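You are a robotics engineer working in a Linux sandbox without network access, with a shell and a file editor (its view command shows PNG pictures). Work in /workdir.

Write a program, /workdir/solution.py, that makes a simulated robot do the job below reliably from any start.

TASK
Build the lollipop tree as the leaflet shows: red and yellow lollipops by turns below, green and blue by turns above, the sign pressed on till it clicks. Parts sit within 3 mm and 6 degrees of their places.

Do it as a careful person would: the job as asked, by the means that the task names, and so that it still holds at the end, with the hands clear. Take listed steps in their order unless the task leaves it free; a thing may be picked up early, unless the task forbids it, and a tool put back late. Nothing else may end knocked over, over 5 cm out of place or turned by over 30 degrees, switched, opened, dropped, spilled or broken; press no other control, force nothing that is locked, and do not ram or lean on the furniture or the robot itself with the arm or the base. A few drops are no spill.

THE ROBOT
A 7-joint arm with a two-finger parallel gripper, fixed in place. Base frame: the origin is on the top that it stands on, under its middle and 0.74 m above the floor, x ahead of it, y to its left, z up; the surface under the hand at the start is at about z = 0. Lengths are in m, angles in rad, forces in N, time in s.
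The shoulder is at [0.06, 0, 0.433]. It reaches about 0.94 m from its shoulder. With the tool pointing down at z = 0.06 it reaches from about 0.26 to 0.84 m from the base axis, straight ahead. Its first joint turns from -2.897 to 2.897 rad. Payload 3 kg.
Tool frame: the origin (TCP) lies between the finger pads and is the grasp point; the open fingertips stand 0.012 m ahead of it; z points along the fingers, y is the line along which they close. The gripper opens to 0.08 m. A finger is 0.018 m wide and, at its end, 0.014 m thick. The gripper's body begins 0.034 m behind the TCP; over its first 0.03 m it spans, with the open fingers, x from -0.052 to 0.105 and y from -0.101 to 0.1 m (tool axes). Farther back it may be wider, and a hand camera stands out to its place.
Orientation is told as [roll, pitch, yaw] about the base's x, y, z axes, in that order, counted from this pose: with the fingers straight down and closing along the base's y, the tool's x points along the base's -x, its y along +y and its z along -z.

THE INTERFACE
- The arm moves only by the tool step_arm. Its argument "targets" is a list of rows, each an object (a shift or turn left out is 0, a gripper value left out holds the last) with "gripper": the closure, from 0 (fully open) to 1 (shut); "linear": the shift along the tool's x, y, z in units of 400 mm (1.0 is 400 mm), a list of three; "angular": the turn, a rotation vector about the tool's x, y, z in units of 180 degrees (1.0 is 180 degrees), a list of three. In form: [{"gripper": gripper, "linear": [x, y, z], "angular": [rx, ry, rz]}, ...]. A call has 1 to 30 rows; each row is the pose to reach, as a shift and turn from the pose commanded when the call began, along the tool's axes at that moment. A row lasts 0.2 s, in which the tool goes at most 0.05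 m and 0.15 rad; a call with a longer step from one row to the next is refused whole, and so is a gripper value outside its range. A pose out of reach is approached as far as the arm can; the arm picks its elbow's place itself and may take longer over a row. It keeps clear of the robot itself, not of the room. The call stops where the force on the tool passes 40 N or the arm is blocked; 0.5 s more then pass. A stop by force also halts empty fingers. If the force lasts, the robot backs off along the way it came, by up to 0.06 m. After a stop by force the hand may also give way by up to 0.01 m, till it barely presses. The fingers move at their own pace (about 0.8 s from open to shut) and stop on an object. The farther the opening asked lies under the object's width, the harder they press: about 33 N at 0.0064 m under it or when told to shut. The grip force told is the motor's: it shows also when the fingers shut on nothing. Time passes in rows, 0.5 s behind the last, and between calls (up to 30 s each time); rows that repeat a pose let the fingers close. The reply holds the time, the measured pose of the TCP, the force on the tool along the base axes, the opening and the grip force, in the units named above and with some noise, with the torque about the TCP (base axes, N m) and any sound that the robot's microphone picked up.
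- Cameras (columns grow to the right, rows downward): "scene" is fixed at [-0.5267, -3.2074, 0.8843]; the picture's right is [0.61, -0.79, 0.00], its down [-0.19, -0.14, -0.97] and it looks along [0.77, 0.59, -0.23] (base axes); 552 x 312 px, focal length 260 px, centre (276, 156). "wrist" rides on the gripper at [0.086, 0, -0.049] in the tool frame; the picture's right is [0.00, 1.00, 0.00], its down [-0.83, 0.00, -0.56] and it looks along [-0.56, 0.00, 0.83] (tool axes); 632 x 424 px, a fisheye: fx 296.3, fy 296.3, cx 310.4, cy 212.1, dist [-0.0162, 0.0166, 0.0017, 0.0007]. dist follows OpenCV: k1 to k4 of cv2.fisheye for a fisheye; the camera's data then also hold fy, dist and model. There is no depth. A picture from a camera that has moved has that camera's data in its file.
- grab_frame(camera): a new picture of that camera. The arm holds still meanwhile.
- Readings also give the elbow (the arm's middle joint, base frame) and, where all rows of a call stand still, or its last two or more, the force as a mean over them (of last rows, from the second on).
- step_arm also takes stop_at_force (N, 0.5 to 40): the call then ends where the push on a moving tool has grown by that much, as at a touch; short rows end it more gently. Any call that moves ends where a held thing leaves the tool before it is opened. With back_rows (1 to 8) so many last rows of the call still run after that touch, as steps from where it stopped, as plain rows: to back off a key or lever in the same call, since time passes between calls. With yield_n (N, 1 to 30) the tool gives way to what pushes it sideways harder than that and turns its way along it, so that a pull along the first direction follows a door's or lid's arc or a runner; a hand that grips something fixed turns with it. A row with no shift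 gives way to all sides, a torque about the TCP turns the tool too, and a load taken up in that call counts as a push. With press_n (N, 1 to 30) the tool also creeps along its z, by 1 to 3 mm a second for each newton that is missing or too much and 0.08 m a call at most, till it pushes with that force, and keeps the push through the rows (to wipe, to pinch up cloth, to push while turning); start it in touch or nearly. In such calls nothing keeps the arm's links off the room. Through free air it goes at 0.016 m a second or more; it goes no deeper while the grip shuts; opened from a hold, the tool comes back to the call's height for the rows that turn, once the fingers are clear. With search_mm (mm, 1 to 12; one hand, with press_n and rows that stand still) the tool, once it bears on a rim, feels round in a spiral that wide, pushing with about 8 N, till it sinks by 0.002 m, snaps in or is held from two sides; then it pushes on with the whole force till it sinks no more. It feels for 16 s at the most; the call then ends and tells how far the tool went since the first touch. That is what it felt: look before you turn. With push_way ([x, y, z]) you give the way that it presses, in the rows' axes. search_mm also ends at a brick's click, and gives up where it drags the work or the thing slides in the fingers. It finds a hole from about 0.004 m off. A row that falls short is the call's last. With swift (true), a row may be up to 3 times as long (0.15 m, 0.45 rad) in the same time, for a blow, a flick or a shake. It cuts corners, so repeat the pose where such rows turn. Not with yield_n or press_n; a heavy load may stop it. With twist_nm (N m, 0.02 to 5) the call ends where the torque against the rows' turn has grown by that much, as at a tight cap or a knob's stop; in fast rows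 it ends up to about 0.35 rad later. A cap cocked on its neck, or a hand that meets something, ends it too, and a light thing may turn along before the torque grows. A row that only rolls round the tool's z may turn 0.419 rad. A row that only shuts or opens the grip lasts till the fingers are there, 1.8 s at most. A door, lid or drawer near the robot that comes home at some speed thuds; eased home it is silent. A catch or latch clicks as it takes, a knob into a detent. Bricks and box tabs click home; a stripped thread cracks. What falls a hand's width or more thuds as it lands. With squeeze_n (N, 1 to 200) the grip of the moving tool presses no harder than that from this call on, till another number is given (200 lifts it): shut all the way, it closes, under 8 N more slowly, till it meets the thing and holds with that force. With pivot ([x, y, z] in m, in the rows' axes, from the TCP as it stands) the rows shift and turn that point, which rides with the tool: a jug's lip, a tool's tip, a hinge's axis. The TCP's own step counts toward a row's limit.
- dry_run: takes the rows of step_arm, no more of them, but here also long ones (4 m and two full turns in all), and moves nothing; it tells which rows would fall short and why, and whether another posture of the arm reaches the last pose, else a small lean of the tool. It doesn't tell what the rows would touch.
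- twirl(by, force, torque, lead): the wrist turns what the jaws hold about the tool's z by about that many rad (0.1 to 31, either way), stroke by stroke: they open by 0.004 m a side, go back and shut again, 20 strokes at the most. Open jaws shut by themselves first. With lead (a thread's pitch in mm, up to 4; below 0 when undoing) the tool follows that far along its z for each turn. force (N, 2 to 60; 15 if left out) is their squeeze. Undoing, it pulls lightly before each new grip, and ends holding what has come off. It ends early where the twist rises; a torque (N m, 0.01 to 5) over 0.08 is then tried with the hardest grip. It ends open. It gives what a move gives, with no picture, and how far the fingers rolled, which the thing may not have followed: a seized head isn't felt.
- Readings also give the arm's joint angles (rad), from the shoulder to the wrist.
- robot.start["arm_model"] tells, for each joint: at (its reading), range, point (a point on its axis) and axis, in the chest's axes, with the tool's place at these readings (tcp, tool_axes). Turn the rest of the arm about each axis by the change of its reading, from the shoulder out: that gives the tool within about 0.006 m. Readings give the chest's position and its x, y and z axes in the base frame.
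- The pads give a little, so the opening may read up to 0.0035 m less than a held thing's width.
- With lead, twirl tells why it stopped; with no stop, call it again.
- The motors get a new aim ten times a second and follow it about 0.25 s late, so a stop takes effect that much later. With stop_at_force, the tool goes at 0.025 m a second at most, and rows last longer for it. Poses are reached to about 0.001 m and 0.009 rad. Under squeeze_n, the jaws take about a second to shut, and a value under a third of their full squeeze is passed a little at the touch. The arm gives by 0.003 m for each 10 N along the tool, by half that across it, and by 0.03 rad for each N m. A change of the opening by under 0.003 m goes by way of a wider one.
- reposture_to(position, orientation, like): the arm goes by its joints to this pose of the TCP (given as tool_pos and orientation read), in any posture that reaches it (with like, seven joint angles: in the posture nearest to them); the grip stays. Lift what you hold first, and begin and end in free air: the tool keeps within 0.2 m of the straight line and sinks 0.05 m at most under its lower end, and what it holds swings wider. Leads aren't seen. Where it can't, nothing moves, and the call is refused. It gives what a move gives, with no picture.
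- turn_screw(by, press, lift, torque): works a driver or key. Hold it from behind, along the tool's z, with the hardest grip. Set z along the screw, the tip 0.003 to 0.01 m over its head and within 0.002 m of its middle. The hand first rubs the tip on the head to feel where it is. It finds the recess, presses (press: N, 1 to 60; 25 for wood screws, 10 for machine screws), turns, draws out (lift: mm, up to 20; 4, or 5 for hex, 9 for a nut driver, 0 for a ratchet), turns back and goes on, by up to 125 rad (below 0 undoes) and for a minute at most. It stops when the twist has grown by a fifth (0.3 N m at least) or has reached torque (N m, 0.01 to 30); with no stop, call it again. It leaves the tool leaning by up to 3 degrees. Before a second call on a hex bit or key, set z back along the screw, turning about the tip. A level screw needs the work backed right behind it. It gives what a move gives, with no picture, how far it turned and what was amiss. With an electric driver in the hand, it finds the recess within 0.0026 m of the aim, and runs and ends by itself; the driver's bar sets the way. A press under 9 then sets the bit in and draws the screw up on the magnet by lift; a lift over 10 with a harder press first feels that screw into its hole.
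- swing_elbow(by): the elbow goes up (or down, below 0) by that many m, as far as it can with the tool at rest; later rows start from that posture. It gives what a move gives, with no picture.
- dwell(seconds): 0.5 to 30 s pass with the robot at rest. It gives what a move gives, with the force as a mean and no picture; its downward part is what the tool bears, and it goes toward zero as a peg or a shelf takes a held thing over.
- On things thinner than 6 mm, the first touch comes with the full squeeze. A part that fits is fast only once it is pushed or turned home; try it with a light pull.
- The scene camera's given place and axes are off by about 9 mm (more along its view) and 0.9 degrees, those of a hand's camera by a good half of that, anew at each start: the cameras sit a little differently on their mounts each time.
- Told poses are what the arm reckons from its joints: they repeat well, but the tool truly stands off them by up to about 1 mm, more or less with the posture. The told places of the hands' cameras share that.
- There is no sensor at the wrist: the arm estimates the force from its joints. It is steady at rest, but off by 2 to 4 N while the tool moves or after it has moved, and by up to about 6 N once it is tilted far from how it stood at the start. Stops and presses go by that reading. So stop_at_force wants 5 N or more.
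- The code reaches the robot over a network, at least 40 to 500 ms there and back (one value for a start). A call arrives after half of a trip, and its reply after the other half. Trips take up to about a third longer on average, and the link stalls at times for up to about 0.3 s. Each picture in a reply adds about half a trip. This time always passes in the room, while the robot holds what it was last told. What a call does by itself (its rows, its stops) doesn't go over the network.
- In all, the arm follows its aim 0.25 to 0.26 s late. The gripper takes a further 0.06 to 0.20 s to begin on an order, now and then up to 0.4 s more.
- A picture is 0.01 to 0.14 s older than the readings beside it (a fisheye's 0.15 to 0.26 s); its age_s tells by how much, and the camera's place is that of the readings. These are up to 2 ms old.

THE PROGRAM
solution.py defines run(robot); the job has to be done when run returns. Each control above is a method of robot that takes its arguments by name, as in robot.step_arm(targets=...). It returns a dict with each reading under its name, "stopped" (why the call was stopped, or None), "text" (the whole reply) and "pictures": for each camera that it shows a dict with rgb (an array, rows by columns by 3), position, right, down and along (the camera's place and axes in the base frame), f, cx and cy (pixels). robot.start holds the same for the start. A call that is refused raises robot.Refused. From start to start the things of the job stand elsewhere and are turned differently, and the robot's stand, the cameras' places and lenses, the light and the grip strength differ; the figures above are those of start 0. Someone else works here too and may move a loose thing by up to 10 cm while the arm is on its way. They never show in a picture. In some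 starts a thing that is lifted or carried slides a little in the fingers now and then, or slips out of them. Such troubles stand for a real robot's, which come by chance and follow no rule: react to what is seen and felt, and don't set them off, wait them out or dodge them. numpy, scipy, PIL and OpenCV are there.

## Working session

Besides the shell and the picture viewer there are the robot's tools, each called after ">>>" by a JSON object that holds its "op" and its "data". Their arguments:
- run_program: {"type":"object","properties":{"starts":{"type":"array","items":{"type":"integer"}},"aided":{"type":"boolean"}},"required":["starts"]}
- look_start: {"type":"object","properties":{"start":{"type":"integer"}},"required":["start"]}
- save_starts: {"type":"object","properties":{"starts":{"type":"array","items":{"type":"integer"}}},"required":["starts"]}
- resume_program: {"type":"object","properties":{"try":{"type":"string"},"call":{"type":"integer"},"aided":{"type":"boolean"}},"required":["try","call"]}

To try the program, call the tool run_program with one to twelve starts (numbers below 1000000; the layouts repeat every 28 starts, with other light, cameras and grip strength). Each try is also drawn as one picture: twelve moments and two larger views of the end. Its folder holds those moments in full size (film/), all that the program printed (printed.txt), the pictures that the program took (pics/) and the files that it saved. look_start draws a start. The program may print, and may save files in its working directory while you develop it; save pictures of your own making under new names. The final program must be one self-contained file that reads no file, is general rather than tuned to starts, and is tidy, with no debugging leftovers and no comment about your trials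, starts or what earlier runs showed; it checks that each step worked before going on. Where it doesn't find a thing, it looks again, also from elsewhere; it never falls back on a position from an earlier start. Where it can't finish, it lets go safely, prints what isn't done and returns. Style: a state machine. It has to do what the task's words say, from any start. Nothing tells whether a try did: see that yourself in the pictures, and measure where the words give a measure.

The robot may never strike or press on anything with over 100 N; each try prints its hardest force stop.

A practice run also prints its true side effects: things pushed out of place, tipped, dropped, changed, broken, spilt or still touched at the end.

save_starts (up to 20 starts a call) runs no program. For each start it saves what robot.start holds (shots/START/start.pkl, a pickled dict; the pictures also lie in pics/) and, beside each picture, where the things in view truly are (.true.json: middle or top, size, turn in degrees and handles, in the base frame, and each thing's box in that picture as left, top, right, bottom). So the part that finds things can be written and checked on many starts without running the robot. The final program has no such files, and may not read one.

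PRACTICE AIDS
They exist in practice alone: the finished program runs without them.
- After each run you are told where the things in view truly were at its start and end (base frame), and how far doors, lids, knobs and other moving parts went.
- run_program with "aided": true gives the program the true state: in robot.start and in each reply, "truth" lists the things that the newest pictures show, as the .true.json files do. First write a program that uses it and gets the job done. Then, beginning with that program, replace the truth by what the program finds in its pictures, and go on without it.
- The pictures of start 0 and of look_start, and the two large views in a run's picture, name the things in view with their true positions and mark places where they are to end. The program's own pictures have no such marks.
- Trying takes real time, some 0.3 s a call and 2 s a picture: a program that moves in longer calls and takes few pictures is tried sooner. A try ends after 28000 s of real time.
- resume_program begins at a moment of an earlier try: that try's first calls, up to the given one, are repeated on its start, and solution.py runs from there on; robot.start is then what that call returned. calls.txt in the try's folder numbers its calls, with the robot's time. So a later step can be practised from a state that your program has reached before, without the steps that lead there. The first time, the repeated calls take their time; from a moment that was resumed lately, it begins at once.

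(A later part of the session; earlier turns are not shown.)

```bash
cd /workdir && cat src/00_head* src/10_geometry* src/20_kinematics* src/25_shapes* src/26_kit* src/27_hand*
```

```text
"""Builds the lollipop tree."""

import copy
import itertools

import cv2
import numpy as np
from scipy import ndimage
from scipy.spatial.transform import Rotation
# ---------------------------------------------------------------- geometry

UP = np.array([0.0, 0.0, 1.0])
FLAT = np.array([1.0, 1.0, 0.0])
TOOL_DOWN = np.diag([-1.0, 1.0, -1.0])


def unit(v):
    v = np.asarray(v, float)
    return v / np.maximum(np.linalg.norm(v, axis=-1, keepdims=True), 1e-12)


def norm(v):
    return np.linalg.norm(v, axis=-1)


def wrap(angle, period=2 * np.pi):
    return (angle + period / 2) % period - period / 2


def turn(rotvec):
    return Rotation.from_rotvec(np.array(rotvec, float)).as_matrix()


def turn_of(matrix):
    return Rotation.from_matrix(matrix).as_rotvec()


def heading(angle):
    angle = np.asarray(angle, float)
    return np.stack([np.cos(angle), np.sin(angle), np.zeros_like(angle)], -1)


def bearing(v):
    return np.arctan2(v[..., 1], v[..., 0])


def turn_onto(a, b):
    """The smallest rotation that takes direction a to direction b."""
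    axis = np.cross(a, b)
    return turn(unit(axis) * np.arctan2(norm(axis), np.dot(a, b)))


class Pose:
    """A rigid frame: axes R and origin p."""

    def __init__(self, R=None, p=(0.0, 0.0, 0.0)):
        self.R = np.eye(3) if R is None else np.array(R, float)
        self.p = np.array(p, float)

    def __matmul__(self, other):
        return Pose(self.R @ other.R, self.R @ other.p + self.p)

    def __call__(self, points):
        return np.asarray(points, float) @ self.R.T + self.p

    def inverse(self):
        return Pose(self.R.T, -self.R.T @ self.p)

    def shifted(self, shift):
        return Pose(self.R, self.p + shift)

    def nudged(self, twist):
        """Shifted by twist[:3] and turned by twist[3:], both along its own axes."""
        return self @ Pose(turn(twist[3:]), twist[:3])

    def towards(self, other, share):
        return Pose(self.R @ turn(share * turn_of(self.R.T @ other.R)), self.p + share * (other.p - self.p))

    def gap_to(self, other):
        return norm(other.p - self.p), norm(turn_of(self.R.T @ other.R))

    @property
    def axis(self):
        return self.R[:, 2]

    @property
    def yaw(self):
        return bearing(self.R[:, 0])


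def upright(position, yaw=0.0):
    return Pose(turn(UP * yaw), position)


def tool_axes(yaw, pitch=0.0, roll=0.0):
    """Tool axes with the camera facing the heading yaw; pitch swings the fingers that way."""
    return turn(UP * yaw) @ turn([roll, 0, 0]) @ turn([0, -pitch, 0]) @ TOOL_DOWN
# ---------------------------------------------------------------- kinematics

JOINT_MARGINS = np.array([0.1, 0.1, 0.1, 0.06, 0.1, 0.06, 0.15])
MOST_LEAN_BACK = 0.7


class Kinematics:
    """Forward and inverse kinematics of the arm, for many postures at once."""

    def __init__(self, start):
        model = start['arm_model']
        chest = Pose(np.array(start['chest axes']).T, start['chest position'])
        self.zero = np.array(model['at'])
        self.low, self.high = np.array(model['range']).T
        self.low[1] = max(self.low[1], -MOST_LEAN_BACK)
        self.points = chest(model['point'])
        self.axes = unit(np.array(model['axis']) @ chest.R.T)
        u, _, vt = np.linalg.svd(np.array(model['tool_axes']).T)
        self.tool = chest @ Pose(u @ vt, model['tcp'])
        self.skew = np.cross(np.eye(3)[None], self.axes[:, None])

    def forward(self, q):
        """Tool axes, tool places, joint points and joint axes for postures q (n x 7)."""
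        change = np.atleast_2d(q) - self.zero
        n = len(change)
        R, p = np.tile(np.eye(3), (n, 1, 1)), np.zeros((n, 3))
        points, axes = np.empty((n, 7, 3)), np.empty((n, 7, 3))
        for j, K in enumerate(self.skew):
            points[:, j], axes[:, j] = R @ self.points[j] + p, R @ self.axes[j]
            angle = change[:, j, None, None]
            R = R @ (np.eye(3) + np.sin(angle) * K + (1 - np.cos(angle)) * (K @ K))
            p = points[:, j] - R @ self.points[j]
        return R @ self.tool.R, R @ self.tool.p + p, points, axes

    def poses(self, q):
        return [Pose(R, p) for R, p in zip(*self.forward(q)[:2])]

    def natural(self, poses, twist=0.0):
        """Elbow-up postures, with this twist of the forearm, from which to solve for the poses."""
        R = np.array([pose.R for pose in poses])
        wrist = np.array([pose.p for pose in poses]) - 0.2 * R[:, :, 2]
        q = np.tile([0, 0.4, 0, 2.8, twist, 0.15, 0] if twist else [0, 0.3, 0, 2.1, 0, 0.75, 0], (len(R), 1))
        q[:, 0] = bearing(wrist - self.points[0])
        middle = (self.low[6] + self.high[6]) / 2
        q[:, 6] = middle + wrap(q[:, 0] - bearing(R[:, :, 1]) + np.pi / 2 - twist - middle)
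        return q

    def strain(self, q):
        """How awkward the postures are: near a joint's limit, stretched out or twisted."""
        spare = np.minimum(q - self.low, self.high - q)
        spare[:, 3] = np.minimum(spare[:, 3], q[:, 3] - 0.45)
        return np.sum((np.maximum(0.35 - spare, 0) / 0.25) ** 2, 1) + q[:, [2, 4]] ** 2 @ [0.6, 0.1]

    def inverse(self, poses, seeds=None, firmness=0.3, rounds=40):
        """Postures for the tool poses, and which of them were reached inside the joint limits.
        The firmness weighs the tool's turn against its place."""
        R, p = np.array([t.R for t in poses]), np.array([t.p for t in poses])
        low, high = self.low + JOINT_MARGINS, self.high - JOINT_MARGINS
        q = np.clip(self.natural(poses) if seeds is None else np.array(seeds, float), low, high)
        for k in range(rounds + 1):
            Rq, pq, points, axes = self.forward(q)
            error = np.hstack([p - pq, firmness * turn_of(R @ Rq.transpose(0, 2, 1))])
            if k == rounds:
                return q, norm(error) < 5e-4
            J = np.concatenate([np.cross(axes, pq[:, None] - points), firmness * axes], 2).transpose(0, 2, 1)
            pull = 0.5 * (np.maximum(low + 0.35 - q, 0) - np.maximum(q - high + 0.35, 0))
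            pull[:, [2, 4]] -= [0.3, 0.1] * q[:, [2, 4]]
            pull *= k < rounds - 8
            free = np.ones_like(q)
            for _ in range(2):
                Jf, wish = J * free[:, None], pull * free
                rest = error - (Jf @ wish[..., None])[..., 0]
                gain = np.linalg.solve(Jf @ Jf.transpose(0, 2, 1) + 2e-4 * np.eye(6), rest[..., None])
                step = wish + (Jf.transpose(0, 2, 1) @ gain)[..., 0]
                free = free * ~(((q <= low) & (step < 0)) | ((q >= high) & (step > 0)))
            step *= np.minimum(1, 0.4 / np.maximum(np.abs(step).max(1, keepdims=True), 1e-9))
            q = np.clip(q + step, low, high)
# ---------------------------------------------------------------- shapes

TABLE_RGB = np.array([150.0, 125.0, 95.0])


def linear(rgb):
    return (np.asarray(rgb, np.float32) / 255) ** 2.2


def tint(light):
    """Colour without brightness, which shadows leave alone."""
    return light / (light.sum(-1, keepdims=True) + 0.01)


class Paint:
    """A colour as it looks once the table has been balanced to TABLE_RGB. Its contrast is the
    change at an edge against the table: three numbers for the light, three for the tint, and
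    one for how much a change of any other kind counts."""

    def __init__(self, rgb, hue, saturation, least_value):
        light, table = linear(rgb), linear(TABLE_RGB)
        self.contrast = np.hstack([0.6 * unit(light - table), 0.5 * unit(tint(light) - tint(table)), 0])
        self.hue, self.saturation, self.least_value = hue, saturation, least_value

    def covers(self, hsv):
        low, high = self.hue
        return (((hsv[..., 0] - low) % 360 <= high - low) & (hsv[..., 2] >= self.least_value)
                & (hsv[..., 1] >= self.saturation[0]) & (hsv[..., 1] <= self.saturation[1]))


PAINTS = {
    'table': Paint(TABLE_RGB, (24, 46), (0.25, 0.5), 50),
    'white': Paint((190, 178, 165), (0, 360), (0.0, 0.25), 120),
    'teal': Paint((45, 115, 112), (145, 200), (0.2, 1.0), 30),
    'pink': Paint((190, 50, 95), (320, 378), (0.25, 1.0), 60),
    'red': Paint((185, 45, 45), (348, 373), (0.5, 1.0), 60),
    'yellow': Paint((220, 170, 45), (36, 56), (0.6, 1.0), 100),
    'green': Paint((70, 135, 55), (80, 135), (0.35, 1.0), 45),
    'blue': Paint((60, 95, 160), (205, 240), (0.35, 1.0), 50),
}
WHITER = np.array([0.42, 0.53, 0.74, 0, 0, 0, 0.5])
DARKER = np.array([-0.58, -0.58, -0.58, 0, 0, 0, 0])
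ANY_CONTRAST = np.array([0, 0, 0, 0, 0, 0, 1.0])


def spokes(axis, count):
    """Evenly spread unit vectors at right angles to the axis."""
    first = unit(np.cross(axis, np.eye(3)[np.argmin(np.abs(axis))]))
    angles = np.arange(count)[:, None] * 2 * np.pi / count
    return np.cos(angles) * first + np.sin(angles) * np.cross(axis, first)


def count_round(radius, spacing):
    return int(np.clip(2 * np.pi * radius / spacing, 8, 160))


class Drum:
    """A solid cylinder. Its outline is sought by `contrast`; with None it only hides things."""

    trust = 1.0

    def __init__(self, start, end, radius, contrast):
        self.start, self.radius, self.contrast = np.array(start, float), radius, contrast
        self.axis, self.length = unit(end - self.start), norm(end - self.start)

    def outline(self, eye, spacing):
        """Points of the silhouette, with their tangents and outward directions."""
        out = spokes(self.axis, count_round(self.radius, spacing))
        pieces = []
        for height, side in ((0.0, -1), (self.length, 1)):
            rim = self.start + height * self.axis + self.radius * out
            edge = ((eye - rim) @ self.axis * side > 0) != (np.sum((eye - rim) * out, 1) > 0)
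            pieces.append((rim[edge], np.cross(self.axis, out[edge]), out[edge] + side * self.axis))
        across = eye - self.start - self.axis * ((eye - self.start) @ self.axis)
        share = self.radius / max(norm(across), 1e-9)
        heights = np.arange(spacing / 2, self.length, spacing)[:, None]
        for side in (-1, 1) if share < 1 else ():
            out = unit(across) * share + side * np.cross(self.axis, unit(across)) * np.sqrt(1 - share ** 2)
            same = np.ones_like(heights)
            pieces.append((self.start + self.radius * out + heights * self.axis, same * self.axis, same * out))
        return [np.concatenate(column) for column in zip(*pieces)]

    def crossed(self, points, ways, pad):
        """Which rays from the points meet the drum, grown by pad."""
        height, rise = (points - self.start) @ self.axis, ways @ self.axis + 1e-12
        off, drift = points - self.start - height[:, None] * self.axis, ways - rise[:, None] * self.axis
        a, b = np.sum(drift * drift, 1) + 1e-12, np.sum(off * drift, 1)
        square = b * b - a * (np.sum(off * off, 1) - (self.radius + pad) ** 2)
        root = np.sqrt(np.maximum(square, 0))
        ends = np.sort([(-pad - height) / rise, (self.length + pad - height) / rise], 0)
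        enter, leave = np.maximum((-b - root) / a, ends[0]), np.minimum((root - b) / a, ends[1])
        return (square > 0) & (leave > np.maximum(enter, 0))

    def bottom(self, pose):
        rise = pose.R[2] @ self.axis
        return pose(self.start)[2] + min(rise * self.length, 0) - self.radius * np.sqrt(max(1 - rise ** 2, 0))

    def beads(self):
        """Spheres (x, y, z, radius) that stand for the drum in clearance checks."""
        if self.length > 1.5 * self.radius:
            size = min(self.radius, self.length / 2)
            heights = np.linspace(size / 2, self.length - size / 2, int(self.length / size / 1.2) + 1)
            centres, size = self.start + heights[:, None] * self.axis, self.radius
        else:
            size = max(self.length / 2, 0.003)
            radii = np.arange(self.radius - size, 0, -0.016)
            centres = np.vstack([r * spokes(self.axis, count_round(r, 0.008 if r == radii[0] else 0.016))
                                 for r in radii]) + self.start + self.axis * self.length / 2
        return np.column_stack([centres, np.full(len(centres), size)])


class Ball:
    """A nearly round body about the origin. `girth` lists how far it reaches out in directions
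    that run evenly from straight down to straight up. Being wrapped, it is not quite true."""

    trust = 0.15

    def __init__(self, girth, contrast):
        self.centre, self.girth, self.contrast = np.zeros(3), np.array(girth), contrast
        self.radius = self.girth[len(girth) // 2]

    def outline(self, eye, spacing):
        way, share = unit(eye), min(self.radius / norm(eye), 1)
        out = spokes(way, count_round(self.radius, spacing))
        normals = share * way + np.sqrt(1 - share ** 2) * out
        reach = np.interp(np.arcsin(normals[:, 2]), np.linspace(-np.pi / 2, np.pi / 2, len(self.girth)), self.girth)
        return reach[:, None] * normals, np.cross(way, out), out

    def crossed(self, points, ways, pad):
        ahead = np.maximum(np.sum((self.centre - points) * ways, 1), 0)
        return norm(points + ahead[:, None] * ways - self.centre) < self.girth.min() + pad

    def bottom(self, pose):
        return pose.p[2] - self.girth.min()

    def beads(self):
        return np.array([[*self.centre, self.radius]])


class Hole:
    """The dark mouth of a bore, seen only from near its axis."""

    contrast, trust = DARKER, 1.0

    def __init__(self, centre, axis, radius):
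        self.centre, self.axis, self.radius = np.array(centre, float), axis, radius

    def outline(self, eye, spacing):
        facing = unit(eye - self.centre) @ self.axis > 0.7
        out = spokes(self.axis, count_round(self.radius, spacing / 2))[:None if facing else 0]
        return self.centre + self.radius * out, np.cross(self.axis, out), out


class Shape:
    """A part's solids and holes in its own frame, whose z runs up along the part. The core points
    show its paint, over a patch of about the radius `size`. The marks are more paints, each with its
    points, which tell how the part lies. It looks the same again after a turn by `period`. A long
    part has a shape of its own for its head, by which it is held."""

    def __init__(self, name, paint, solids, holes=(), core=(), size=0.0, marks=(), period=0.0):
        self.name, self.paint, self.solids, self.holes = name, paint, solids, list(holes)
        self.core, self.size, self.marks, self.period = np.array(core, float), size, marks, period
        self.head = self
        self.beads = np.vstack([solid.beads() for solid in solids])
        centres, radii = self.beads[:, :3], self.beads[:, 3:]
        self.box = np.array([[np.min(centres - radii, 0), np.max(centres + radii, 0)]])

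    def spins(self):
        """Turns about its axis from which a fit reaches any other."""
        return np.arange(-self.period / 2, self.period / 2 - 0.01, np.pi / 16) if self.period else [0.0]

    def crossed(self, points, ways, pad):
        return np.any([solid.crossed(points, ways, pad) for solid in self.solids], 0)

    def outline(self, eye, spacing):
        """The visible edges from this eye: points, tangents, outward directions, contrasts, trust."""
        drawn = [item for item in self.solids + self.holes if item.contrast is not None]
        pieces = [item.outline(eye, spacing) for item in drawn]
        points, tangents, outward = (np.concatenate(column) for column in zip(*pieces))
        owner = np.repeat(np.arange(len(drawn)), [len(piece[0]) for piece in pieces])
        contrast = np.array([item.contrast for item in drawn])[owner]
        trust = np.array([item.trust for item in drawn])[owner]
        hole = np.array([isinstance(item, Hole) for item in drawn])[owner]
        ways = unit(eye - points)
        seen = ~self.crossed(points + 0.004 * hole[:, None] * ways, ways, -0.0002)
        for solid in self.solids:
            if solid.contrast is not None:
                alike = (contrast == solid.contrast).all(1) & (owner != drawn.index(solid)) & ~hole
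                seen &= ~(alike & solid.crossed(points, -ways, 0.0007))
        return points[seen], tangents[seen], outward[seen], contrast[seen], trust[seen]
# ---------------------------------------------------------------- the kit

POLE_TOP = 0.185
SOCKET_LEAN = np.radians(20)
SOCKET_DEPTH = 0.022
HEAD_GIRTH = np.array([16.0, 16.0, 15.9, 16.2, 16.9, 16.4, 16.1, 16.2, 16.2]) / 1000
STICK_RADIUS = 0.0023
STICK_REACH = 0.084
SIGN_MIDDLE = 0.050
TEAL = PAINTS['teal'].contrast
TEAL_TINT = TEAL * [0, 0, 0, 2, 2, 2, 0]
PALER = PAINTS['white'].contrast * [0.4, 0.4, 0.4, 2, 2, 2, 0] + 0.5 * ANY_CONTRAST


def ring(radius, z, count=12):
    return radius * spokes(UP, count) + z * UP


def along_axis(low, high, count=8):
    return np.linspace(low, high, count)[:, None] * UP


def tier_shape(name, radius, socket_radius, count):
    solids = [Drum(0.0046 * UP, 0.0052 * UP, radius, WHITER), Drum(0 * UP, 0.004 * UP, 0.013, None),
              Drum(0.005 * UP, 0.034 * UP, 0.0138, WHITER)]
    holes, mouths = [Hole(0.034 * UP, UP, 0.0051)], []
    for k in range(count):
        spoke = upright((0, 0, 0), 2 * np.pi * k / count)
        mouth = spoke @ Pose(turn([0, SOCKET_LEAN, 0]), (socket_radius, 0, 0.0278))
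        solids.append(Drum(mouth([0, 0, -0.023]), mouth.p, 0.0063, WHITER))
        holes.append(Hole(mouth([0, 0, -0.0016]), mouth.axis, 0.0027))
        mouths.append(mouth)
    shape = Shape(name, 'white', solids, holes, ring(0.62 * radius, 0.005), radius, period=2 * np.pi / count)
    shape.mouths = mouths
    return shape


def lollipop_shape(paint):
    solids = [Ball(HEAD_GIRTH, PAINTS[paint].contrast), Drum(-0.019 * UP, -0.011 * UP, 0.0105, None),
              Drum(-0.031 * UP, -0.019 * UP, 0.006, None), Drum(-STICK_REACH * UP, -0.03 * UP, STICK_RADIUS, PALER)]
    core = np.vstack([ring(0.008, 0.002), ring(0.004, -0.006, 4)])
    marks = [(paint, along_axis(-0.029, -0.021, 4)), ('white', along_axis(-0.08, -0.035))]
    shape = Shape(paint + ' lollipop', paint, solids, core=core, size=0.014, marks=marks)
    shape.head = Shape(paint + ' head', paint, solids[:2], core=core)
    return shape


FOOT = Shape('foot', 'teal', [Drum(0.008 * UP, 0.0136 * UP, 0.0723, TEAL_TINT), Drum(0.015 * UP, 0.04 * UP, 0.013, None),
                              Drum(0.04 * UP, POLE_TOP * UP, 0.005, None)], core=ring(0.055, 0.017), size=0.07)
POLE_END = Shape('pole end', None, [Drum(0 * UP, 0.022 * UP, 0.005, ANY_CONTRAST)], core=along_axis(0, 0.022))
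LARGE_TIER = tier_shape('large tier', 0.068, 0.0631, 8)
SMALL_TIER = tier_shape('small tier', 0.046, 0.0422, 4)
SPACER = Shape('spacer', 'teal', [Drum(0 * UP, 0.044 * UP, 0.0108, TEAL)], [Hole(0.044 * UP, UP, 0.0058)],
               along_axis(0.006, 0.038), 0.011, [('teal', along_axis(0.002, 0.042))])
SIGN = Shape('sign', 'pink', [Drum(0 * UP, 0.021 * UP, 0.0093, TEAL),
                              Drum([0, -0.004, SIGN_MIDDLE], np.array([0, 0.004, SIGN_MIDDLE]), 0.028, ANY_CONTRAST)],
             core=SIGN_MIDDLE * UP + 0.02 * spokes(np.array([0.0, 1.0, 0.0]), 12), size=0.02,
             marks=[('teal', along_axis(0.003, 0.018))], period=np.pi)
BLOCK_PIECE = Shape('block', None, [Drum(0 * UP, 0.03 * UP, 0.032, None)])
LOLLIPOPS = {paint: lollipop_shape(paint) for paint in ('red', 'yellow', 'green', 'blue')}


class Part:
    """A shape in a pose. It is astray if it no longer stands as it was laid out."""

    def __init__(self, shape, pose, astray=False):
        self.shape, self.pose, self.astray = shape, pose, astray

    def middle(self):
        return self.pose(self.shape.core.mean(0))

    def bottom(self):
        return min(solid.bottom(self.pose) for solid in self.shape.solids)

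    def stands(self):
        return self.pose.axis[2] > 0.75

    def beads(self):
        return np.column_stack([self.pose(self.shape.beads[:, :3]), self.shape.beads[:, 3]])

    def hides(self, points, eye):
        back = self.pose.inverse()
        return self.shape.crossed(back(points), unit(back(eye) - back(points)), 0.0015)
# ---------------------------------------------------------------- the hand

PALM = 0.034
FULL_GAP = 0.08
BODY_BOXES = np.array([[[-0.025, -0.103, -0.11], [0.025, 0.103, -PALM]],
                       [[-0.054, -0.026, -0.11], [-0.025, 0.026, -0.042]],
                       [[0.025, -0.026, -0.12], [0.112, 0.026, -0.046]]])
PALM_BOX = np.array([[[-0.03, -0.101, -0.1], [0.023, 0.101, -PALM]]])


def finger_boxes(gap):
    """Boxes (low corner, high corner) round the two fingers, in the tool frame."""
    one = np.array([[[-0.009, 0.0, -0.008], [0.009, 0.0145, 0.012]],
                    [[-0.010, 0.003, -0.016], [0.010, 0.021, -0.008]],
                    [[-0.011, 0.006, -PALM], [0.011, 0.0265, -0.016]]]) + [0, gap / 2, 0]
    return np.concatenate([one, np.sort(one * [1, -1, 1], 1)])


def lowest(pose, boxes):
    """The height of each box's lowest corner."""
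    return pose.p[2] + (boxes * pose.R[2]).min(1).sum(1)


def box_gaps(boxes, points):
    """Distances of points (... x 3) from each box; below zero inside."""
    over = np.maximum(boxes[:, 0] - points[..., None, :], points[..., None, :] - boxes[:, 1])
    return norm(np.maximum(over, 0)) + np.minimum(over.max(-1), 0)


def boxes_between(boxes, eye, points, pad):
    """Which points are hidden from the eye by one of the boxes."""
    way = (points - eye)[..., None, :] + 1e-12
    ends = (boxes[:, 0] - pad - eye) / way, (boxes[:, 1] + pad - eye) / way
    enter, leave = np.minimum(*ends).max(-1), np.maximum(*ends).min(-1)
    return ((enter < leave) & (enter < 1) & (leave > 0)).any(-1)
```

```bash
cd /workdir && cat src/30_camera* src/35_fit* src/40_find*
```

```text
# ---------------------------------------------------------------- camera

def told_pose(picture):
    u, _, vt = np.linalg.svd(np.array([picture['right'], picture['down'], picture['along']]).T)
    return Pose(u @ vt, picture['position'])


class Rig:
    """What is known about the wrist camera: its told seat on the tool, how far it truly sits
    off that (a twist), and the gains that balance the table to TABLE_RGB."""

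    def __init__(self, seat):
        self.seat, self.error, self.gains = seat, np.zeros(6), None


class View:
    """A picture of the wrist camera, taken with the fingers `gap` apart. The load is what they
    hold, as a part in the tool's frame."""

    def __init__(self, picture, rig, gap, load=None):
        self.rgb = np.asarray(picture['rgb'], np.float32)
        self.light = linear(self.rgb)
        self.told, self.rig = told_pose(picture), rig
        self.focal = np.array([picture['f'], picture.get('fy', picture['f'])])
        self.centre = np.array([picture['cx'], picture['cy']])
        self.dist = np.append(np.array(picture.get('dist', np.zeros(4)))[::-1], 1)
        self.size = np.array(self.rgb.shape[1::-1])
        self.hand = np.concatenate([finger_boxes(gap), PALM_BOX])
        self.load, self.masks = load, {}

    def of_load(self):
        """The same picture in the tool's frame, for measuring the load."""
        view = copy.copy(self)
        view.told, view.load = self.rig.seat, None
        return view

    @property
    def pose(self):
        return self.told.nudged(self.rig.error)

    @property
    def tool(self):
        return self.told @ self.rig.seat.inverse()

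    def project(self, points):
        local = self.pose.inverse()(points)
        radius = np.maximum(norm(local[..., :2]), 1e-9)
        theta = np.minimum(np.arctan2(radius, local[..., 2]), 1.6)
        bent = theta * np.polyval(self.dist, theta * theta)
        return local[..., :2] * (bent / radius)[..., None] * self.focal + self.centre

    def sight(self, points):
        """The points' pixels, and which of them lie within the picture, clear of the hand and its load."""
        pixels = self.project(points).astype(np.float32)
        shown = (np.all((pixels > 3) & (pixels < self.size - 4), -1)
                 & (norm((pixels - self.centre) / self.focal) < 1.03))
        doubtful = shown & (pixels[..., 1] > self.centre[1])
        into_tool = self.tool.inverse()
        shown[doubtful] = ~boxes_between(self.hand, into_tool(self.pose.p), into_tool(points[doubtful]), 0.001)
        if self.load:
            shown[shown] = ~self.load.hides(into_tool(points[shown]), into_tool(self.pose.p))
        return pixels, shown

    def shows(self, points, others=()):
        """Which points are in sight and not hidden by the other parts."""
        shown = self.sight(points)[1]
        for other in others:
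            if shown.any():
                shown &= ~other.hides(points, self.pose.p)
        return shown

    def sample(self, image, pixels):
        flat = np.asarray(pixels, np.float32).reshape(-1, 2)
        block = np.resize(flat, (len(flat) // 1024 + 1, 1024, 2))
        values = cv2.remap(image, block, None, cv2.INTER_LINEAR, borderMode=cv2.BORDER_REPLICATE)
        return values.reshape((-1,) + image.shape[2:])[:len(flat)].reshape(pixels.shape[:-1] + image.shape[2:])

    def mask(self, paint):
        """1 where the picture has this paint, else 0."""
        if self.rig.gains is None:
            return PAINTS[paint].covers(cv2.cvtColor(self.rgb, cv2.COLOR_RGB2HSV)).astype(np.float32)
        if paint not in self.masks:
            balanced = cv2.GaussianBlur(self.rgb, (0, 0), 0.8) * self.rig.gains.astype(np.float32)
            self.masks[paint] = PAINTS[paint].covers(cv2.cvtColor(balanced, cv2.COLOR_RGB2HSV)).astype(np.float32)
        return self.masks[paint]

    def edges(self, pixels, normals, contrast, reach):
        """Offsets along the normals to the nearest fitting edges, and how strong these are."""
        steps = np.arange(-reach - 2, reach + 2.01, 0.5)
        line = pixels[:, None] + steps[:, None] * normals[:, None]
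        beside = (normals[:, ::-1] * [1, -1])[:, None]
        profile = sum(self.sample(self.light, line + k * beside) for k in (-1, 0, 1)) / 3
        level = ndimage.uniform_filter1d(profile.mean(2), 17, axis=1, mode='nearest')[..., None] + 0.004
        drop = -ndimage.gaussian_filter1d(np.concatenate([profile, tint(profile)], 2), 1.4, 1, 1, mode='nearest')
        drop = np.concatenate([drop[..., :3] * 232 / level ** 0.55, drop[..., 3:] * 600], 2)
        strength = np.maximum(np.sum(drop * contrast[:, None, :6], 2), contrast[:, 6:] * norm(drop[..., :3]))
        peak = (strength[:, 1:-1] >= strength[:, :-2]) & (strength[:, 1:-1] >= strength[:, 2:])
        merit = peak * (np.minimum(strength, 40) * np.exp(-0.5 * (steps / reach) ** 2))[:, 1:-1]
        row, best = np.arange(len(pixels)), merit.argmax(1) + 1
        before, at, after = (strength[row, best + k] for k in (-1, 0, 1))
        shift = np.clip(0.25 * (before - after) / np.minimum(before - 2 * at + after, -1e-9), -0.5, 0.5)
        return steps[best] + shift, at * (merit.max(1) > 0)
# ---------------------------------------------------------------- fitting outlines

LEVEL = np.array([0.02, 0.02, 2e-5, 2e-4, 2e-4, 0.3])
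STANDING = np.array([0.01, 0.01, 0.0004, 0.01, 0.01, 0.2])
ANYHOW = np.array([0.008, 0.008, 0.008, 0.04, 0.2, 0.2])
ON_POLE = np.array([0.005, 0.005, 0.0004, 0.03, 0.03, 0.1])
IN_HAND = np.array([0.0005, 0.0005, 0.0005, 0.04, 0.04, 0.1])
SLIDES = np.arange(-0.0045, 0.028, 0.0015)
PIVOTS = np.arange(-8, 9) * 0.08
SWINGS = turn([(0.014 * roll, 0.014 * pitch, 0) for roll in range(-20, 21) for pitch in range(-57, 58)])
MOUNT_SPREAD = np.array([0.006] * 3 + [0.012] * 3)
LEAST_EDGE = 5.0


def match(view, part, reach, others=()):
    """Outline points of the part, their normals in the picture, their trust, how much of the outline
    each stands for, and the offsets and strengths of the edges found near them."""
    eye = view.pose.p
    spacing = 2.5 * norm(eye - part.middle()) / view.focal[0]
    points, tangents, outward, contrast, trust = part.shape.outline(part.pose.inverse()(eye), spacing)
    points = part.pose(points)
    seen = view.shows(points, others)
    points, tangents, outward = points[seen], tangents[seen] @ part.pose.R.T, outward[seen] @ part.pose.R.T
    if not len(points):
        return (points, np.zeros((0, 2))) + (np.zeros(0),) * 4
    pixels = view.project(points)
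    along = view.project(points + spacing / 25 * tangents) - pixels
    normals = unit(along)[:, ::-1] * [1, -1]
    normals *= np.sign(np.sum((view.project(points + 1e-4 * outward) - pixels) * normals, 1))[:, None]
    return (points, normals, trust[seen], 10 * norm(along)) + view.edges(pixels, normals, contrast[seen], reach)


def support(part, views, others=(), within=1.2):
    """The share of the part's visible outline that lies on edges, and the length of that outline."""
    found = [match(view, part, 1.5 * within, others)[3:] for view in views]
    lengths, offsets, strengths = (np.concatenate(column) for column in zip(*found))
    merit = (np.abs(offsets) < within) * np.clip(strengths / LEAST_EDGE - 0.5, 0, 1)
    return merit @ lengths / max(lengths.sum(), 1), lengths.sum()


def fit(parts, views, spread=LEVEL, reaches=(6, 4, 2, 2), others=(), calibrate=False):
    """Moves the parts until their outlines lie on the edges in the views. `spread` tells how far
    each may shift and turn along its own axes. With calibrate, the camera's seat is solved too."""
    rig, count = views[0].rig, len(parts)
    priors = [part.pose for part in parts]
    firmness = np.concatenate([np.tile(spread, count), MOUNT_SPREAD if calibrate else np.full(6, 1e-9)]) ** -2.0
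    for reach in reaches:
        rows, offsets, weights = [], [], []
        for k, part in enumerate(parts):
            for view in views:
                points, normals, trust, _, offset, strength = match(view, part, reach, others)
                pixels, eye = view.project(points), view.pose
                slope = np.stack([np.sum((view.project(points + 1e-5 * way) - pixels) * normals, 1) / 1e-5
                                  for way in np.eye(3)], 1)
                row = np.zeros((len(points), 6 * count + 6))
                for column, frame, sign in ((6 * k, part.pose, 1), (6 * count, eye, -1)):
                    row[:, column:column + 3] = sign * slope @ frame.R
                    row[:, column + 3:column + 6] = sign * np.cross(points - frame.p, slope) @ frame.R
                rows.append(row)
                offsets.append(offset)
                weights.append(trust * np.clip(strength / LEAST_EDGE - 0.7, 0, 2) / 2)
        rows, offsets, weights = np.vstack(rows), np.concatenate(offsets), np.concatenate(weights)
        moves = [prior.inverse() @ part.pose for prior, part in zip(priors, parts)]
        strayed = np.concatenate([np.append(move.p, turn_of(move.R)) for move in moves] + [rig.error * calibrate])
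        step = np.zeros(len(firmness))
        for scale in np.geomspace(reach, max(reach / 5, 0.4), 6):
            weighted = rows.T * (weights / (1 + ((offsets - rows @ step) / scale) ** 2) ** 1.5)
            step = np.linalg.solve(weighted @ rows + np.diag(firmness), weighted @ offsets - firmness * strayed)
        for k, part in enumerate(parts):
            part.pose = part.pose.nudged(step[6 * k:6 * k + 6])
        if calibrate:
            rig.error = rig.error + step[-6:]


def paint_samples(part, views, others=(), mark=None):
    """For each sight of a point of the part's core, or of this mark, whether it shows the right paint."""
    paint, points = mark or (part.shape.paint, part.shape.core)
    points, samples = part.pose(points), []
    for view in views:
        eye, shown = view.pose.p, view.shows(points, others)
        if mark:
            shown &= ~part.hides(points + 0.013 * unit(eye - points), eye)
        samples.append(view.sample(view.mask(paint), view.project(points))[shown])
    return np.concatenate(samples)


def painted(part, views, others=()):
    samples = paint_samples(part, views, others)
    return samples.sum() / max(len(samples), 1)


def likeness(part, views, others=(), within=1.2):
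    """From 0 to 1: how well outline and colour bear out that the part is there. A white mark, which is
    lost in a shadow, does not count."""
    share, tried = support(part, views, others, within)
    samples = [paint_samples(part, views, others, mark) for mark in part.shape.marks if mark[0] != 'white']
    samples += [paint_samples(part, views, others)] * (part.shape.paint != 'white')
    return share * min(tried / 20, 1) * min([seen.mean() for seen in samples if len(seen)] + [0.4]) / 0.4


def evidence(part, views, others=(), within=1.2):
    """Ranks poses of one part: the more of its outline is borne out, and the less isn't, the better."""
    return (likeness(part, views, others, within) - 0.35) * support(part, views, others, within)[1]


def best_fit(shape, poses, views, others=(), spread=LEVEL, reaches=(8, 5, 3, 2), within=2.0):
    """The part fitted from the most promising of these poses, and its likeness."""
    parts = [Part(shape, pose) for pose in poses]
    for part in parts:
        fit([part], views, spread, reaches[:2], others)
    best = parts[0] if len(parts) == 1 else max(parts, key=lambda part: evidence(part, views, others, 1.5 * within))
    fit([best], views, spread, reaches[2:], others)
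    return best, likeness(best, views, others, within)


def apart(one, other):
    """How far two measures of a part differ at its lower end."""
    end = one.shape.box[0, 0] * UP
    return norm(one.pose(end) - other.pose(end))


def print_stays(before, after, head):
    """Whether the white print on the head of a held lollipop is where it was in the earlier picture."""
    x, y = np.rint(before.of_load().project(head)).astype(int)
    whiteness = [cv2.GaussianBlur(view.rgb.min(2) / (view.rgb.max(2) + 20), (0, 0), 1) for view in (before, after)]
    then, now = (image - cv2.GaussianBlur(image, (0, 0), 3) for image in whiteness)
    scores = cv2.matchTemplate(now[y - 42:y + 42, x - 36:x + 36], then[y - 32:y + 32, x - 28:x + 28],
                               cv2.TM_CCOEFF_NORMED).max(1)
    return scores.max() > 0.5 and abs(scores.argmax() - 10) <= 2


def has_moved(load, before, after):
    """Whether the load sits otherwise in the fingers than it did in the earlier picture."""
    if load.shape.head is not load.shape:
        return not print_stays(before, after, load.pose.p)
    found, score = best_fit(load.shape, [load.pose], [after.of_load()], spread=IN_HAND)
    return score < 0.6 or apart(found, load) > 0.002


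def along_streak(lollipop, view):
    """A held lollipop's pose, swung about its head so that the stick lies on the pale streak in the
    picture and ends with it; and how clearly that streak and its end stand out, from 0 to 1."""
    rgb = cv2.GaussianBlur(view.rgb, (0, 0), 0.7) * view.rig.gains.astype(np.float32)
    paleness = np.clip((rgb.min(2) / (rgb.max(2) + 1) - 0.64) / 0.2, 0, 1)
    eye, ways = view.pose.p, -SWINGS @ lollipop.axis
    shaft = lollipop.p + np.linspace(0.036, STICK_REACH, 14)[:, None, None] * ways
    bare = unit(shaft - eye) @ unit(lollipop.p - eye) < np.cos(0.18)
    rays = unit(shaft[-1] - eye)
    beside = unit(np.cross(rays, ways))
    onward = np.cross(beside, rays)
    ends = shaft[-1] + onward * STICK_RADIUS * np.abs(np.sum(rays * ways, 1, keepdims=True))
    steps = np.array([0.0004, 0.0008, 0.0014, 0.002, 0.003])[:, None, None] * onward
    on, left, right, within, beyond = (view.sample(paleness, view.project(points)) for points in (
        shaft, shaft - 0.003 * beside, shaft + 0.003 * beside, ends - steps, ends + steps))
    streak = np.sum((on - (left + right) / 2) * bare, 0) / np.maximum(bare.sum(0), 8)
    end = np.mean(within - beyond, 0)
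    best = np.argmax(streak + 0.5 * end)
    return Pose(SWINGS[best] @ lollipop.R, lollipop.p), min(streak[best], end[best])


def gauged(load, view, moved):
    """The load as the picture shows it in the fingers, or None if it isn't clearly seen. If it has moved,
    it may have slid down, and turned about the line along which they close."""
    views, shape = [view.of_load()], load.shape
    slides = [load.pose.shifted(-slide * view.tool.R[2] * [1, 0, 1]) for slide in (SLIDES if moved else [0])]
    head, _ = best_fit(shape.head, slides, views, spread=IN_HAND * [1, 1, 1, 0.01, 0.01, 0.01])
    if shape.head is shape:
        hinge = Pose(p=np.clip(head.middle(), -0.007, 0.007))
        poses = [hinge @ Pose(turn([0, pivot, 0])) @ hinge.inverse() @ head.pose for pivot in (PIVOTS if moved else [0])]
        found, score = best_fit(shape, poses, views, spread=IN_HAND)
        return found if score > 0.6 else None
    pose, clearness = along_streak(head.pose, views[0])
    return Part(shape, pose) if clearness > 0.4 else None


def borne_out(found, measures):
    """The measure if one of the others agrees with it, else None. Those of a stick scatter more and are averaged."""
    tolerance, share = (0.0015, 0.0) if found.shape.head is found.shape else (0.0028, 0.4)
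    for other in measures:
        if apart(found, other) < tolerance:
            return Part(found.shape, found.pose.towards(other.pose, share))
    return None
# ---------------------------------------------------------------- finding things

CELL = 0.004
BOARD_TOP = 0.012
HEAD_IN_BLOCK = 0.089
TABLE_DEPTH = 0.71
FALLEN_HEIGHTS = (0.006, 0.016, 0.028, 0.044, 0.064, 0.09, 0.115)
NO_BEADS = np.zeros((0, 4))


def disc_kernel(inner, outer):
    steps = np.arange(-np.ceil(outer / CELL), np.ceil(outer / CELL) + 1) * CELL
    radius = np.hypot(*np.meshgrid(steps, steps))
    kernel = ((radius >= inner) & (radius <= outer)).astype(np.float32)
    return kernel / kernel.sum()


def paint_share(paint, points, views, sightings=None):
    """For each point, the share of the views that see the paint there."""
    sightings = sightings or [view.sight(points) for view in views]
    seen = sum(view.sample(view.mask(paint), pixels) * shown for view, (pixels, shown) in zip(views, sightings))
    count = sum(shown.astype(np.float32) for _, shown in sightings)
    return seen / np.maximum(count, min(len(views), 2))


class Chart:
    """A plan of the area about a centre, onto which the views are laid at a chosen height."""

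    def __init__(self, views, centre, reach, table=None):
        self.views, self.layers = views, {}
        self.grid = np.mgrid[-reach:reach:CELL, -reach:reach:CELL, 0:1][..., 0].transpose(1, 2, 0) + centre * FLAT
        self.on_table = True
        if table:
            self.depth, self.side = np.moveaxis(table.inverse()(self.grid)[..., :2], -1, 0)
            self.on_table = ((cv2.filter2D(self.share('table', 0.0), -1, disc_kernel(0, 0.12)) > 0.12)
                             & (self.depth > -0.01) & (self.depth < TABLE_DEPTH))

    def share(self, paint, z):
        if z not in self.layers:
            self.layers[z] = [view.sight(self.grid + z * UP) for view in self.views]
        return paint_share(paint, self.grid, self.views, self.layers[z])

    def patch(self, paint, z, radius):
        """For each cell, how clearly a round patch of the paint lies about it at this height."""
        share = self.share(paint, z)
        return np.maximum(cv2.filter2D(share, -1, disc_kernel(0, 0.9 * radius))
                          - cv2.filter2D(share, -1, disc_kernel(radius + 0.006, radius + 0.018)), 0)

    def peaks(self, score, apart, least, most):
        peak = (score >= ndimage.maximum_filter(score, 2 * int(apart / CELL) + 1)) & (score > least) & self.on_table
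        return self.grid[peak][np.argsort(-score[peak])[:most]]

    def at(self, layer, points):
        cells = np.rint((points[..., :2] - self.grid[0, 0, :2]) / CELL).astype(int)
        return np.pad(layer, 1)[tuple(np.moveaxis(np.clip(cells + 1, 0, np.add(layer.shape, 1)), -1, 0))]


def standing_places(shape, chart, base=0.0):
    """Places where the part may stand as it was laid out; for a tier, at the height `base`."""
    if shape is FOOT:
        return chart.peaks(chart.patch('teal', 0.015, shape.size), 0.07, 0.3, 3)
    if shape in (LARGE_TIER, SMALL_TIER):
        return chart.peaks(chart.patch('white', base + 0.008, shape.size), 0.04, 0.15, 2) + base * UP
    if shape is SPACER:
        return chart.peaks(chart.patch('teal', BOARD_TOP + 0.024, shape.size), 0.012, 0.1, 6) + BOARD_TOP * UP
    if shape is SIGN:
        sleeve = 0.1 + chart.patch('teal', BOARD_TOP + 0.01, 0.01)
        return chart.peaks(sleeve * chart.patch('pink', BOARD_TOP + SIGN_MIDDLE, shape.size), 0.02, 0.01, 3) + BOARD_TOP * UP
    return chart.peaks(chart.patch(shape.paint, HEAD_IN_BLOCK, shape.size), 0.014, 0.15, 6) + HEAD_IN_BLOCK * UP


def fallen_places(shape, chart):
    """Places where the middle of the part may be, if it has come down anyhow."""
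    scores = np.array([chart.patch(shape.paint, z, shape.size) for z in FALLEN_HEIGHTS])
    places = chart.peaks(scores.max(0), 0.02, 0.12, 10)
    return places + np.take(FALLEN_HEIGHTS, np.argmax([chart.at(score, places) for score in scores], 0))[:, None] * UP


def fallen_poses(shape, middle, views):
    """The poses about this middle that best agree with the part's marks."""
    centred = Pose(p=-shape.core.mean(0))
    if not shape.marks:
        return [upright(middle, yaw) @ centred for yaw in shape.spins()]
    best = []
    for tilt in (0.0, 0.4, 0.7, 0.95, 1.2, 1.41, 1.65):
        poses = [upright(middle, yaw) @ Pose(turn([tilt, 0, 0])) @ centred for yaw in np.arange(72) * np.pi / 36]
        if Part(shape, poses[0]).bottom() > -0.01:
            shares = np.prod([0.3 + paint_share(paint, np.array([pose(points) for pose in poses]), views).mean(1)
                              for paint, points in shape.marks], 0)
            best += [poses[shares.argmax()]] if tilt else poses[:36:6]
    return best


def table_gains(views, foot):
    """Colour gains that make the table round the foot look like TABLE_RGB."""
    points = foot.pose(ring(0.1, 0, 72))
    colours = np.vstack([view.sample(view.rgb, view.project(points))[view.shows(points)] for view in views])
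    return TABLE_RGB / np.median(colours, 0)


def leaflet_points(across, up):
    """Points of the leaflet's sheet about the middle of its lower edge; across runs -1..1, up 0..1."""
    across, up = np.meshgrid(across, up)
    return np.stack([0.21 * across, 0.11 * up, 0.26 * up], -1).reshape(-1, 3)


def leaflet_beads(chart):
    """Spheres that cover the leaflet on its stand."""
    rows = (-0.08, 0.08, 0.3, 0.5, 0.75)
    across = np.array([-1.25, -1.1, -0.9, -0.7, -0.45, -0.15, 0.15, 0.45, 0.7, 0.9, 1.1, 1.25])
    white = [chart.share('white', 0.26 * up) for up in rows]
    middles = chart.grid[::3, ::3][white[2][::3, ::3] > 0.5]
    best, sheet = 0.0, None
    for yaw in np.arange(0, 2 * np.pi, np.pi / 45) if len(middles) else ():
        frame = upright(-turn(UP * yaw) @ (leaflet_points(0, rows[2])[0] * [1, 1, 0]), yaw)
        score = sum(chart.at(layer, middles[:, None] + frame(leaflet_points(across, up)))
                    @ np.where((np.abs(across) < 1) & (up > 0), 1.0, -1.5) for layer, up in zip(white, rows))
        if score.max() > best:
            best, sheet = score.max(), frame.shifted(middles[score.argmax()])
    if best < 12:
        return NO_BEADS
    centres = sheet(leaflet_points(np.linspace(-1, 1, 22), np.linspace(0, 1, 15)) + [0, 0.008, -0.004])
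    return np.column_stack([centres, np.full(len(centres), 0.026)])


def carton_beads(chart, foot):
    """Spheres that cover what is teal and bulky, other than the foot."""
    bulky = (cv2.filter2D(chart.share('teal', 0.05), -1, disc_kernel(0, 0.04)) > 0.3) & chart.on_table
    places = chart.grid[::4, ::4][bulky[::4, ::4]]
    places = places[norm((places - foot) * FLAT) > 0.12]
    return np.vstack([np.column_stack([places + z * UP, np.full(len(places), 0.025)]) for z in (0.04, 0.08)])


def table_frame(chart, foot):
    """A frame on the table's front edge, next to the foot, with its x pointing across the table."""
    table, best, frame = chart.share('table', 0.0), -np.inf, None
    backs, sides = np.arange(0.06, 0.4, CELL), np.linspace(-0.55, 0.55, 45)
    for yaw in np.arange(0, 2 * np.pi, np.pi / 180):
        lines = foot * FLAT - backs[:, None, None] * heading(yaw) + sides[:, None] * heading(yaw + np.pi / 2)
        profile = chart.at(table, lines).mean(1)
        drops = profile[:-4] - profile[4:]
        if drops.max() > best:
            best, frame = drops.max(), upright(foot * FLAT - backs[drops.argmax() + 2] * heading(yaw), yaw)
    return frame


def free_spots(chart, beads):
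    """Places on the table with nothing near them, the most open ones first."""
    bare = cv2.filter2D(chart.share('table', 0.0), -1, disc_kernel(0, 0.11))
    bare = (bare * (chart.depth > 0.12) * (chart.depth < TABLE_DEPTH - 0.2) * (np.abs(chart.side) < 0.4))[::8, ::8]
    places, bare = chart.grid[::8, ::8][bare > 0.7], bare[bare > 0.7]
    room = np.min(norm((places[:, None] - beads[:, :3]) * FLAT) - beads[:, 3], 1)
    merit = np.minimum(room, 0.13) + 0.3 * bare - 0.3 * np.maximum(np.abs(norm(places) - 0.55) - 0.08, 0)
    return places[np.argsort(-merit)[:8]]
```

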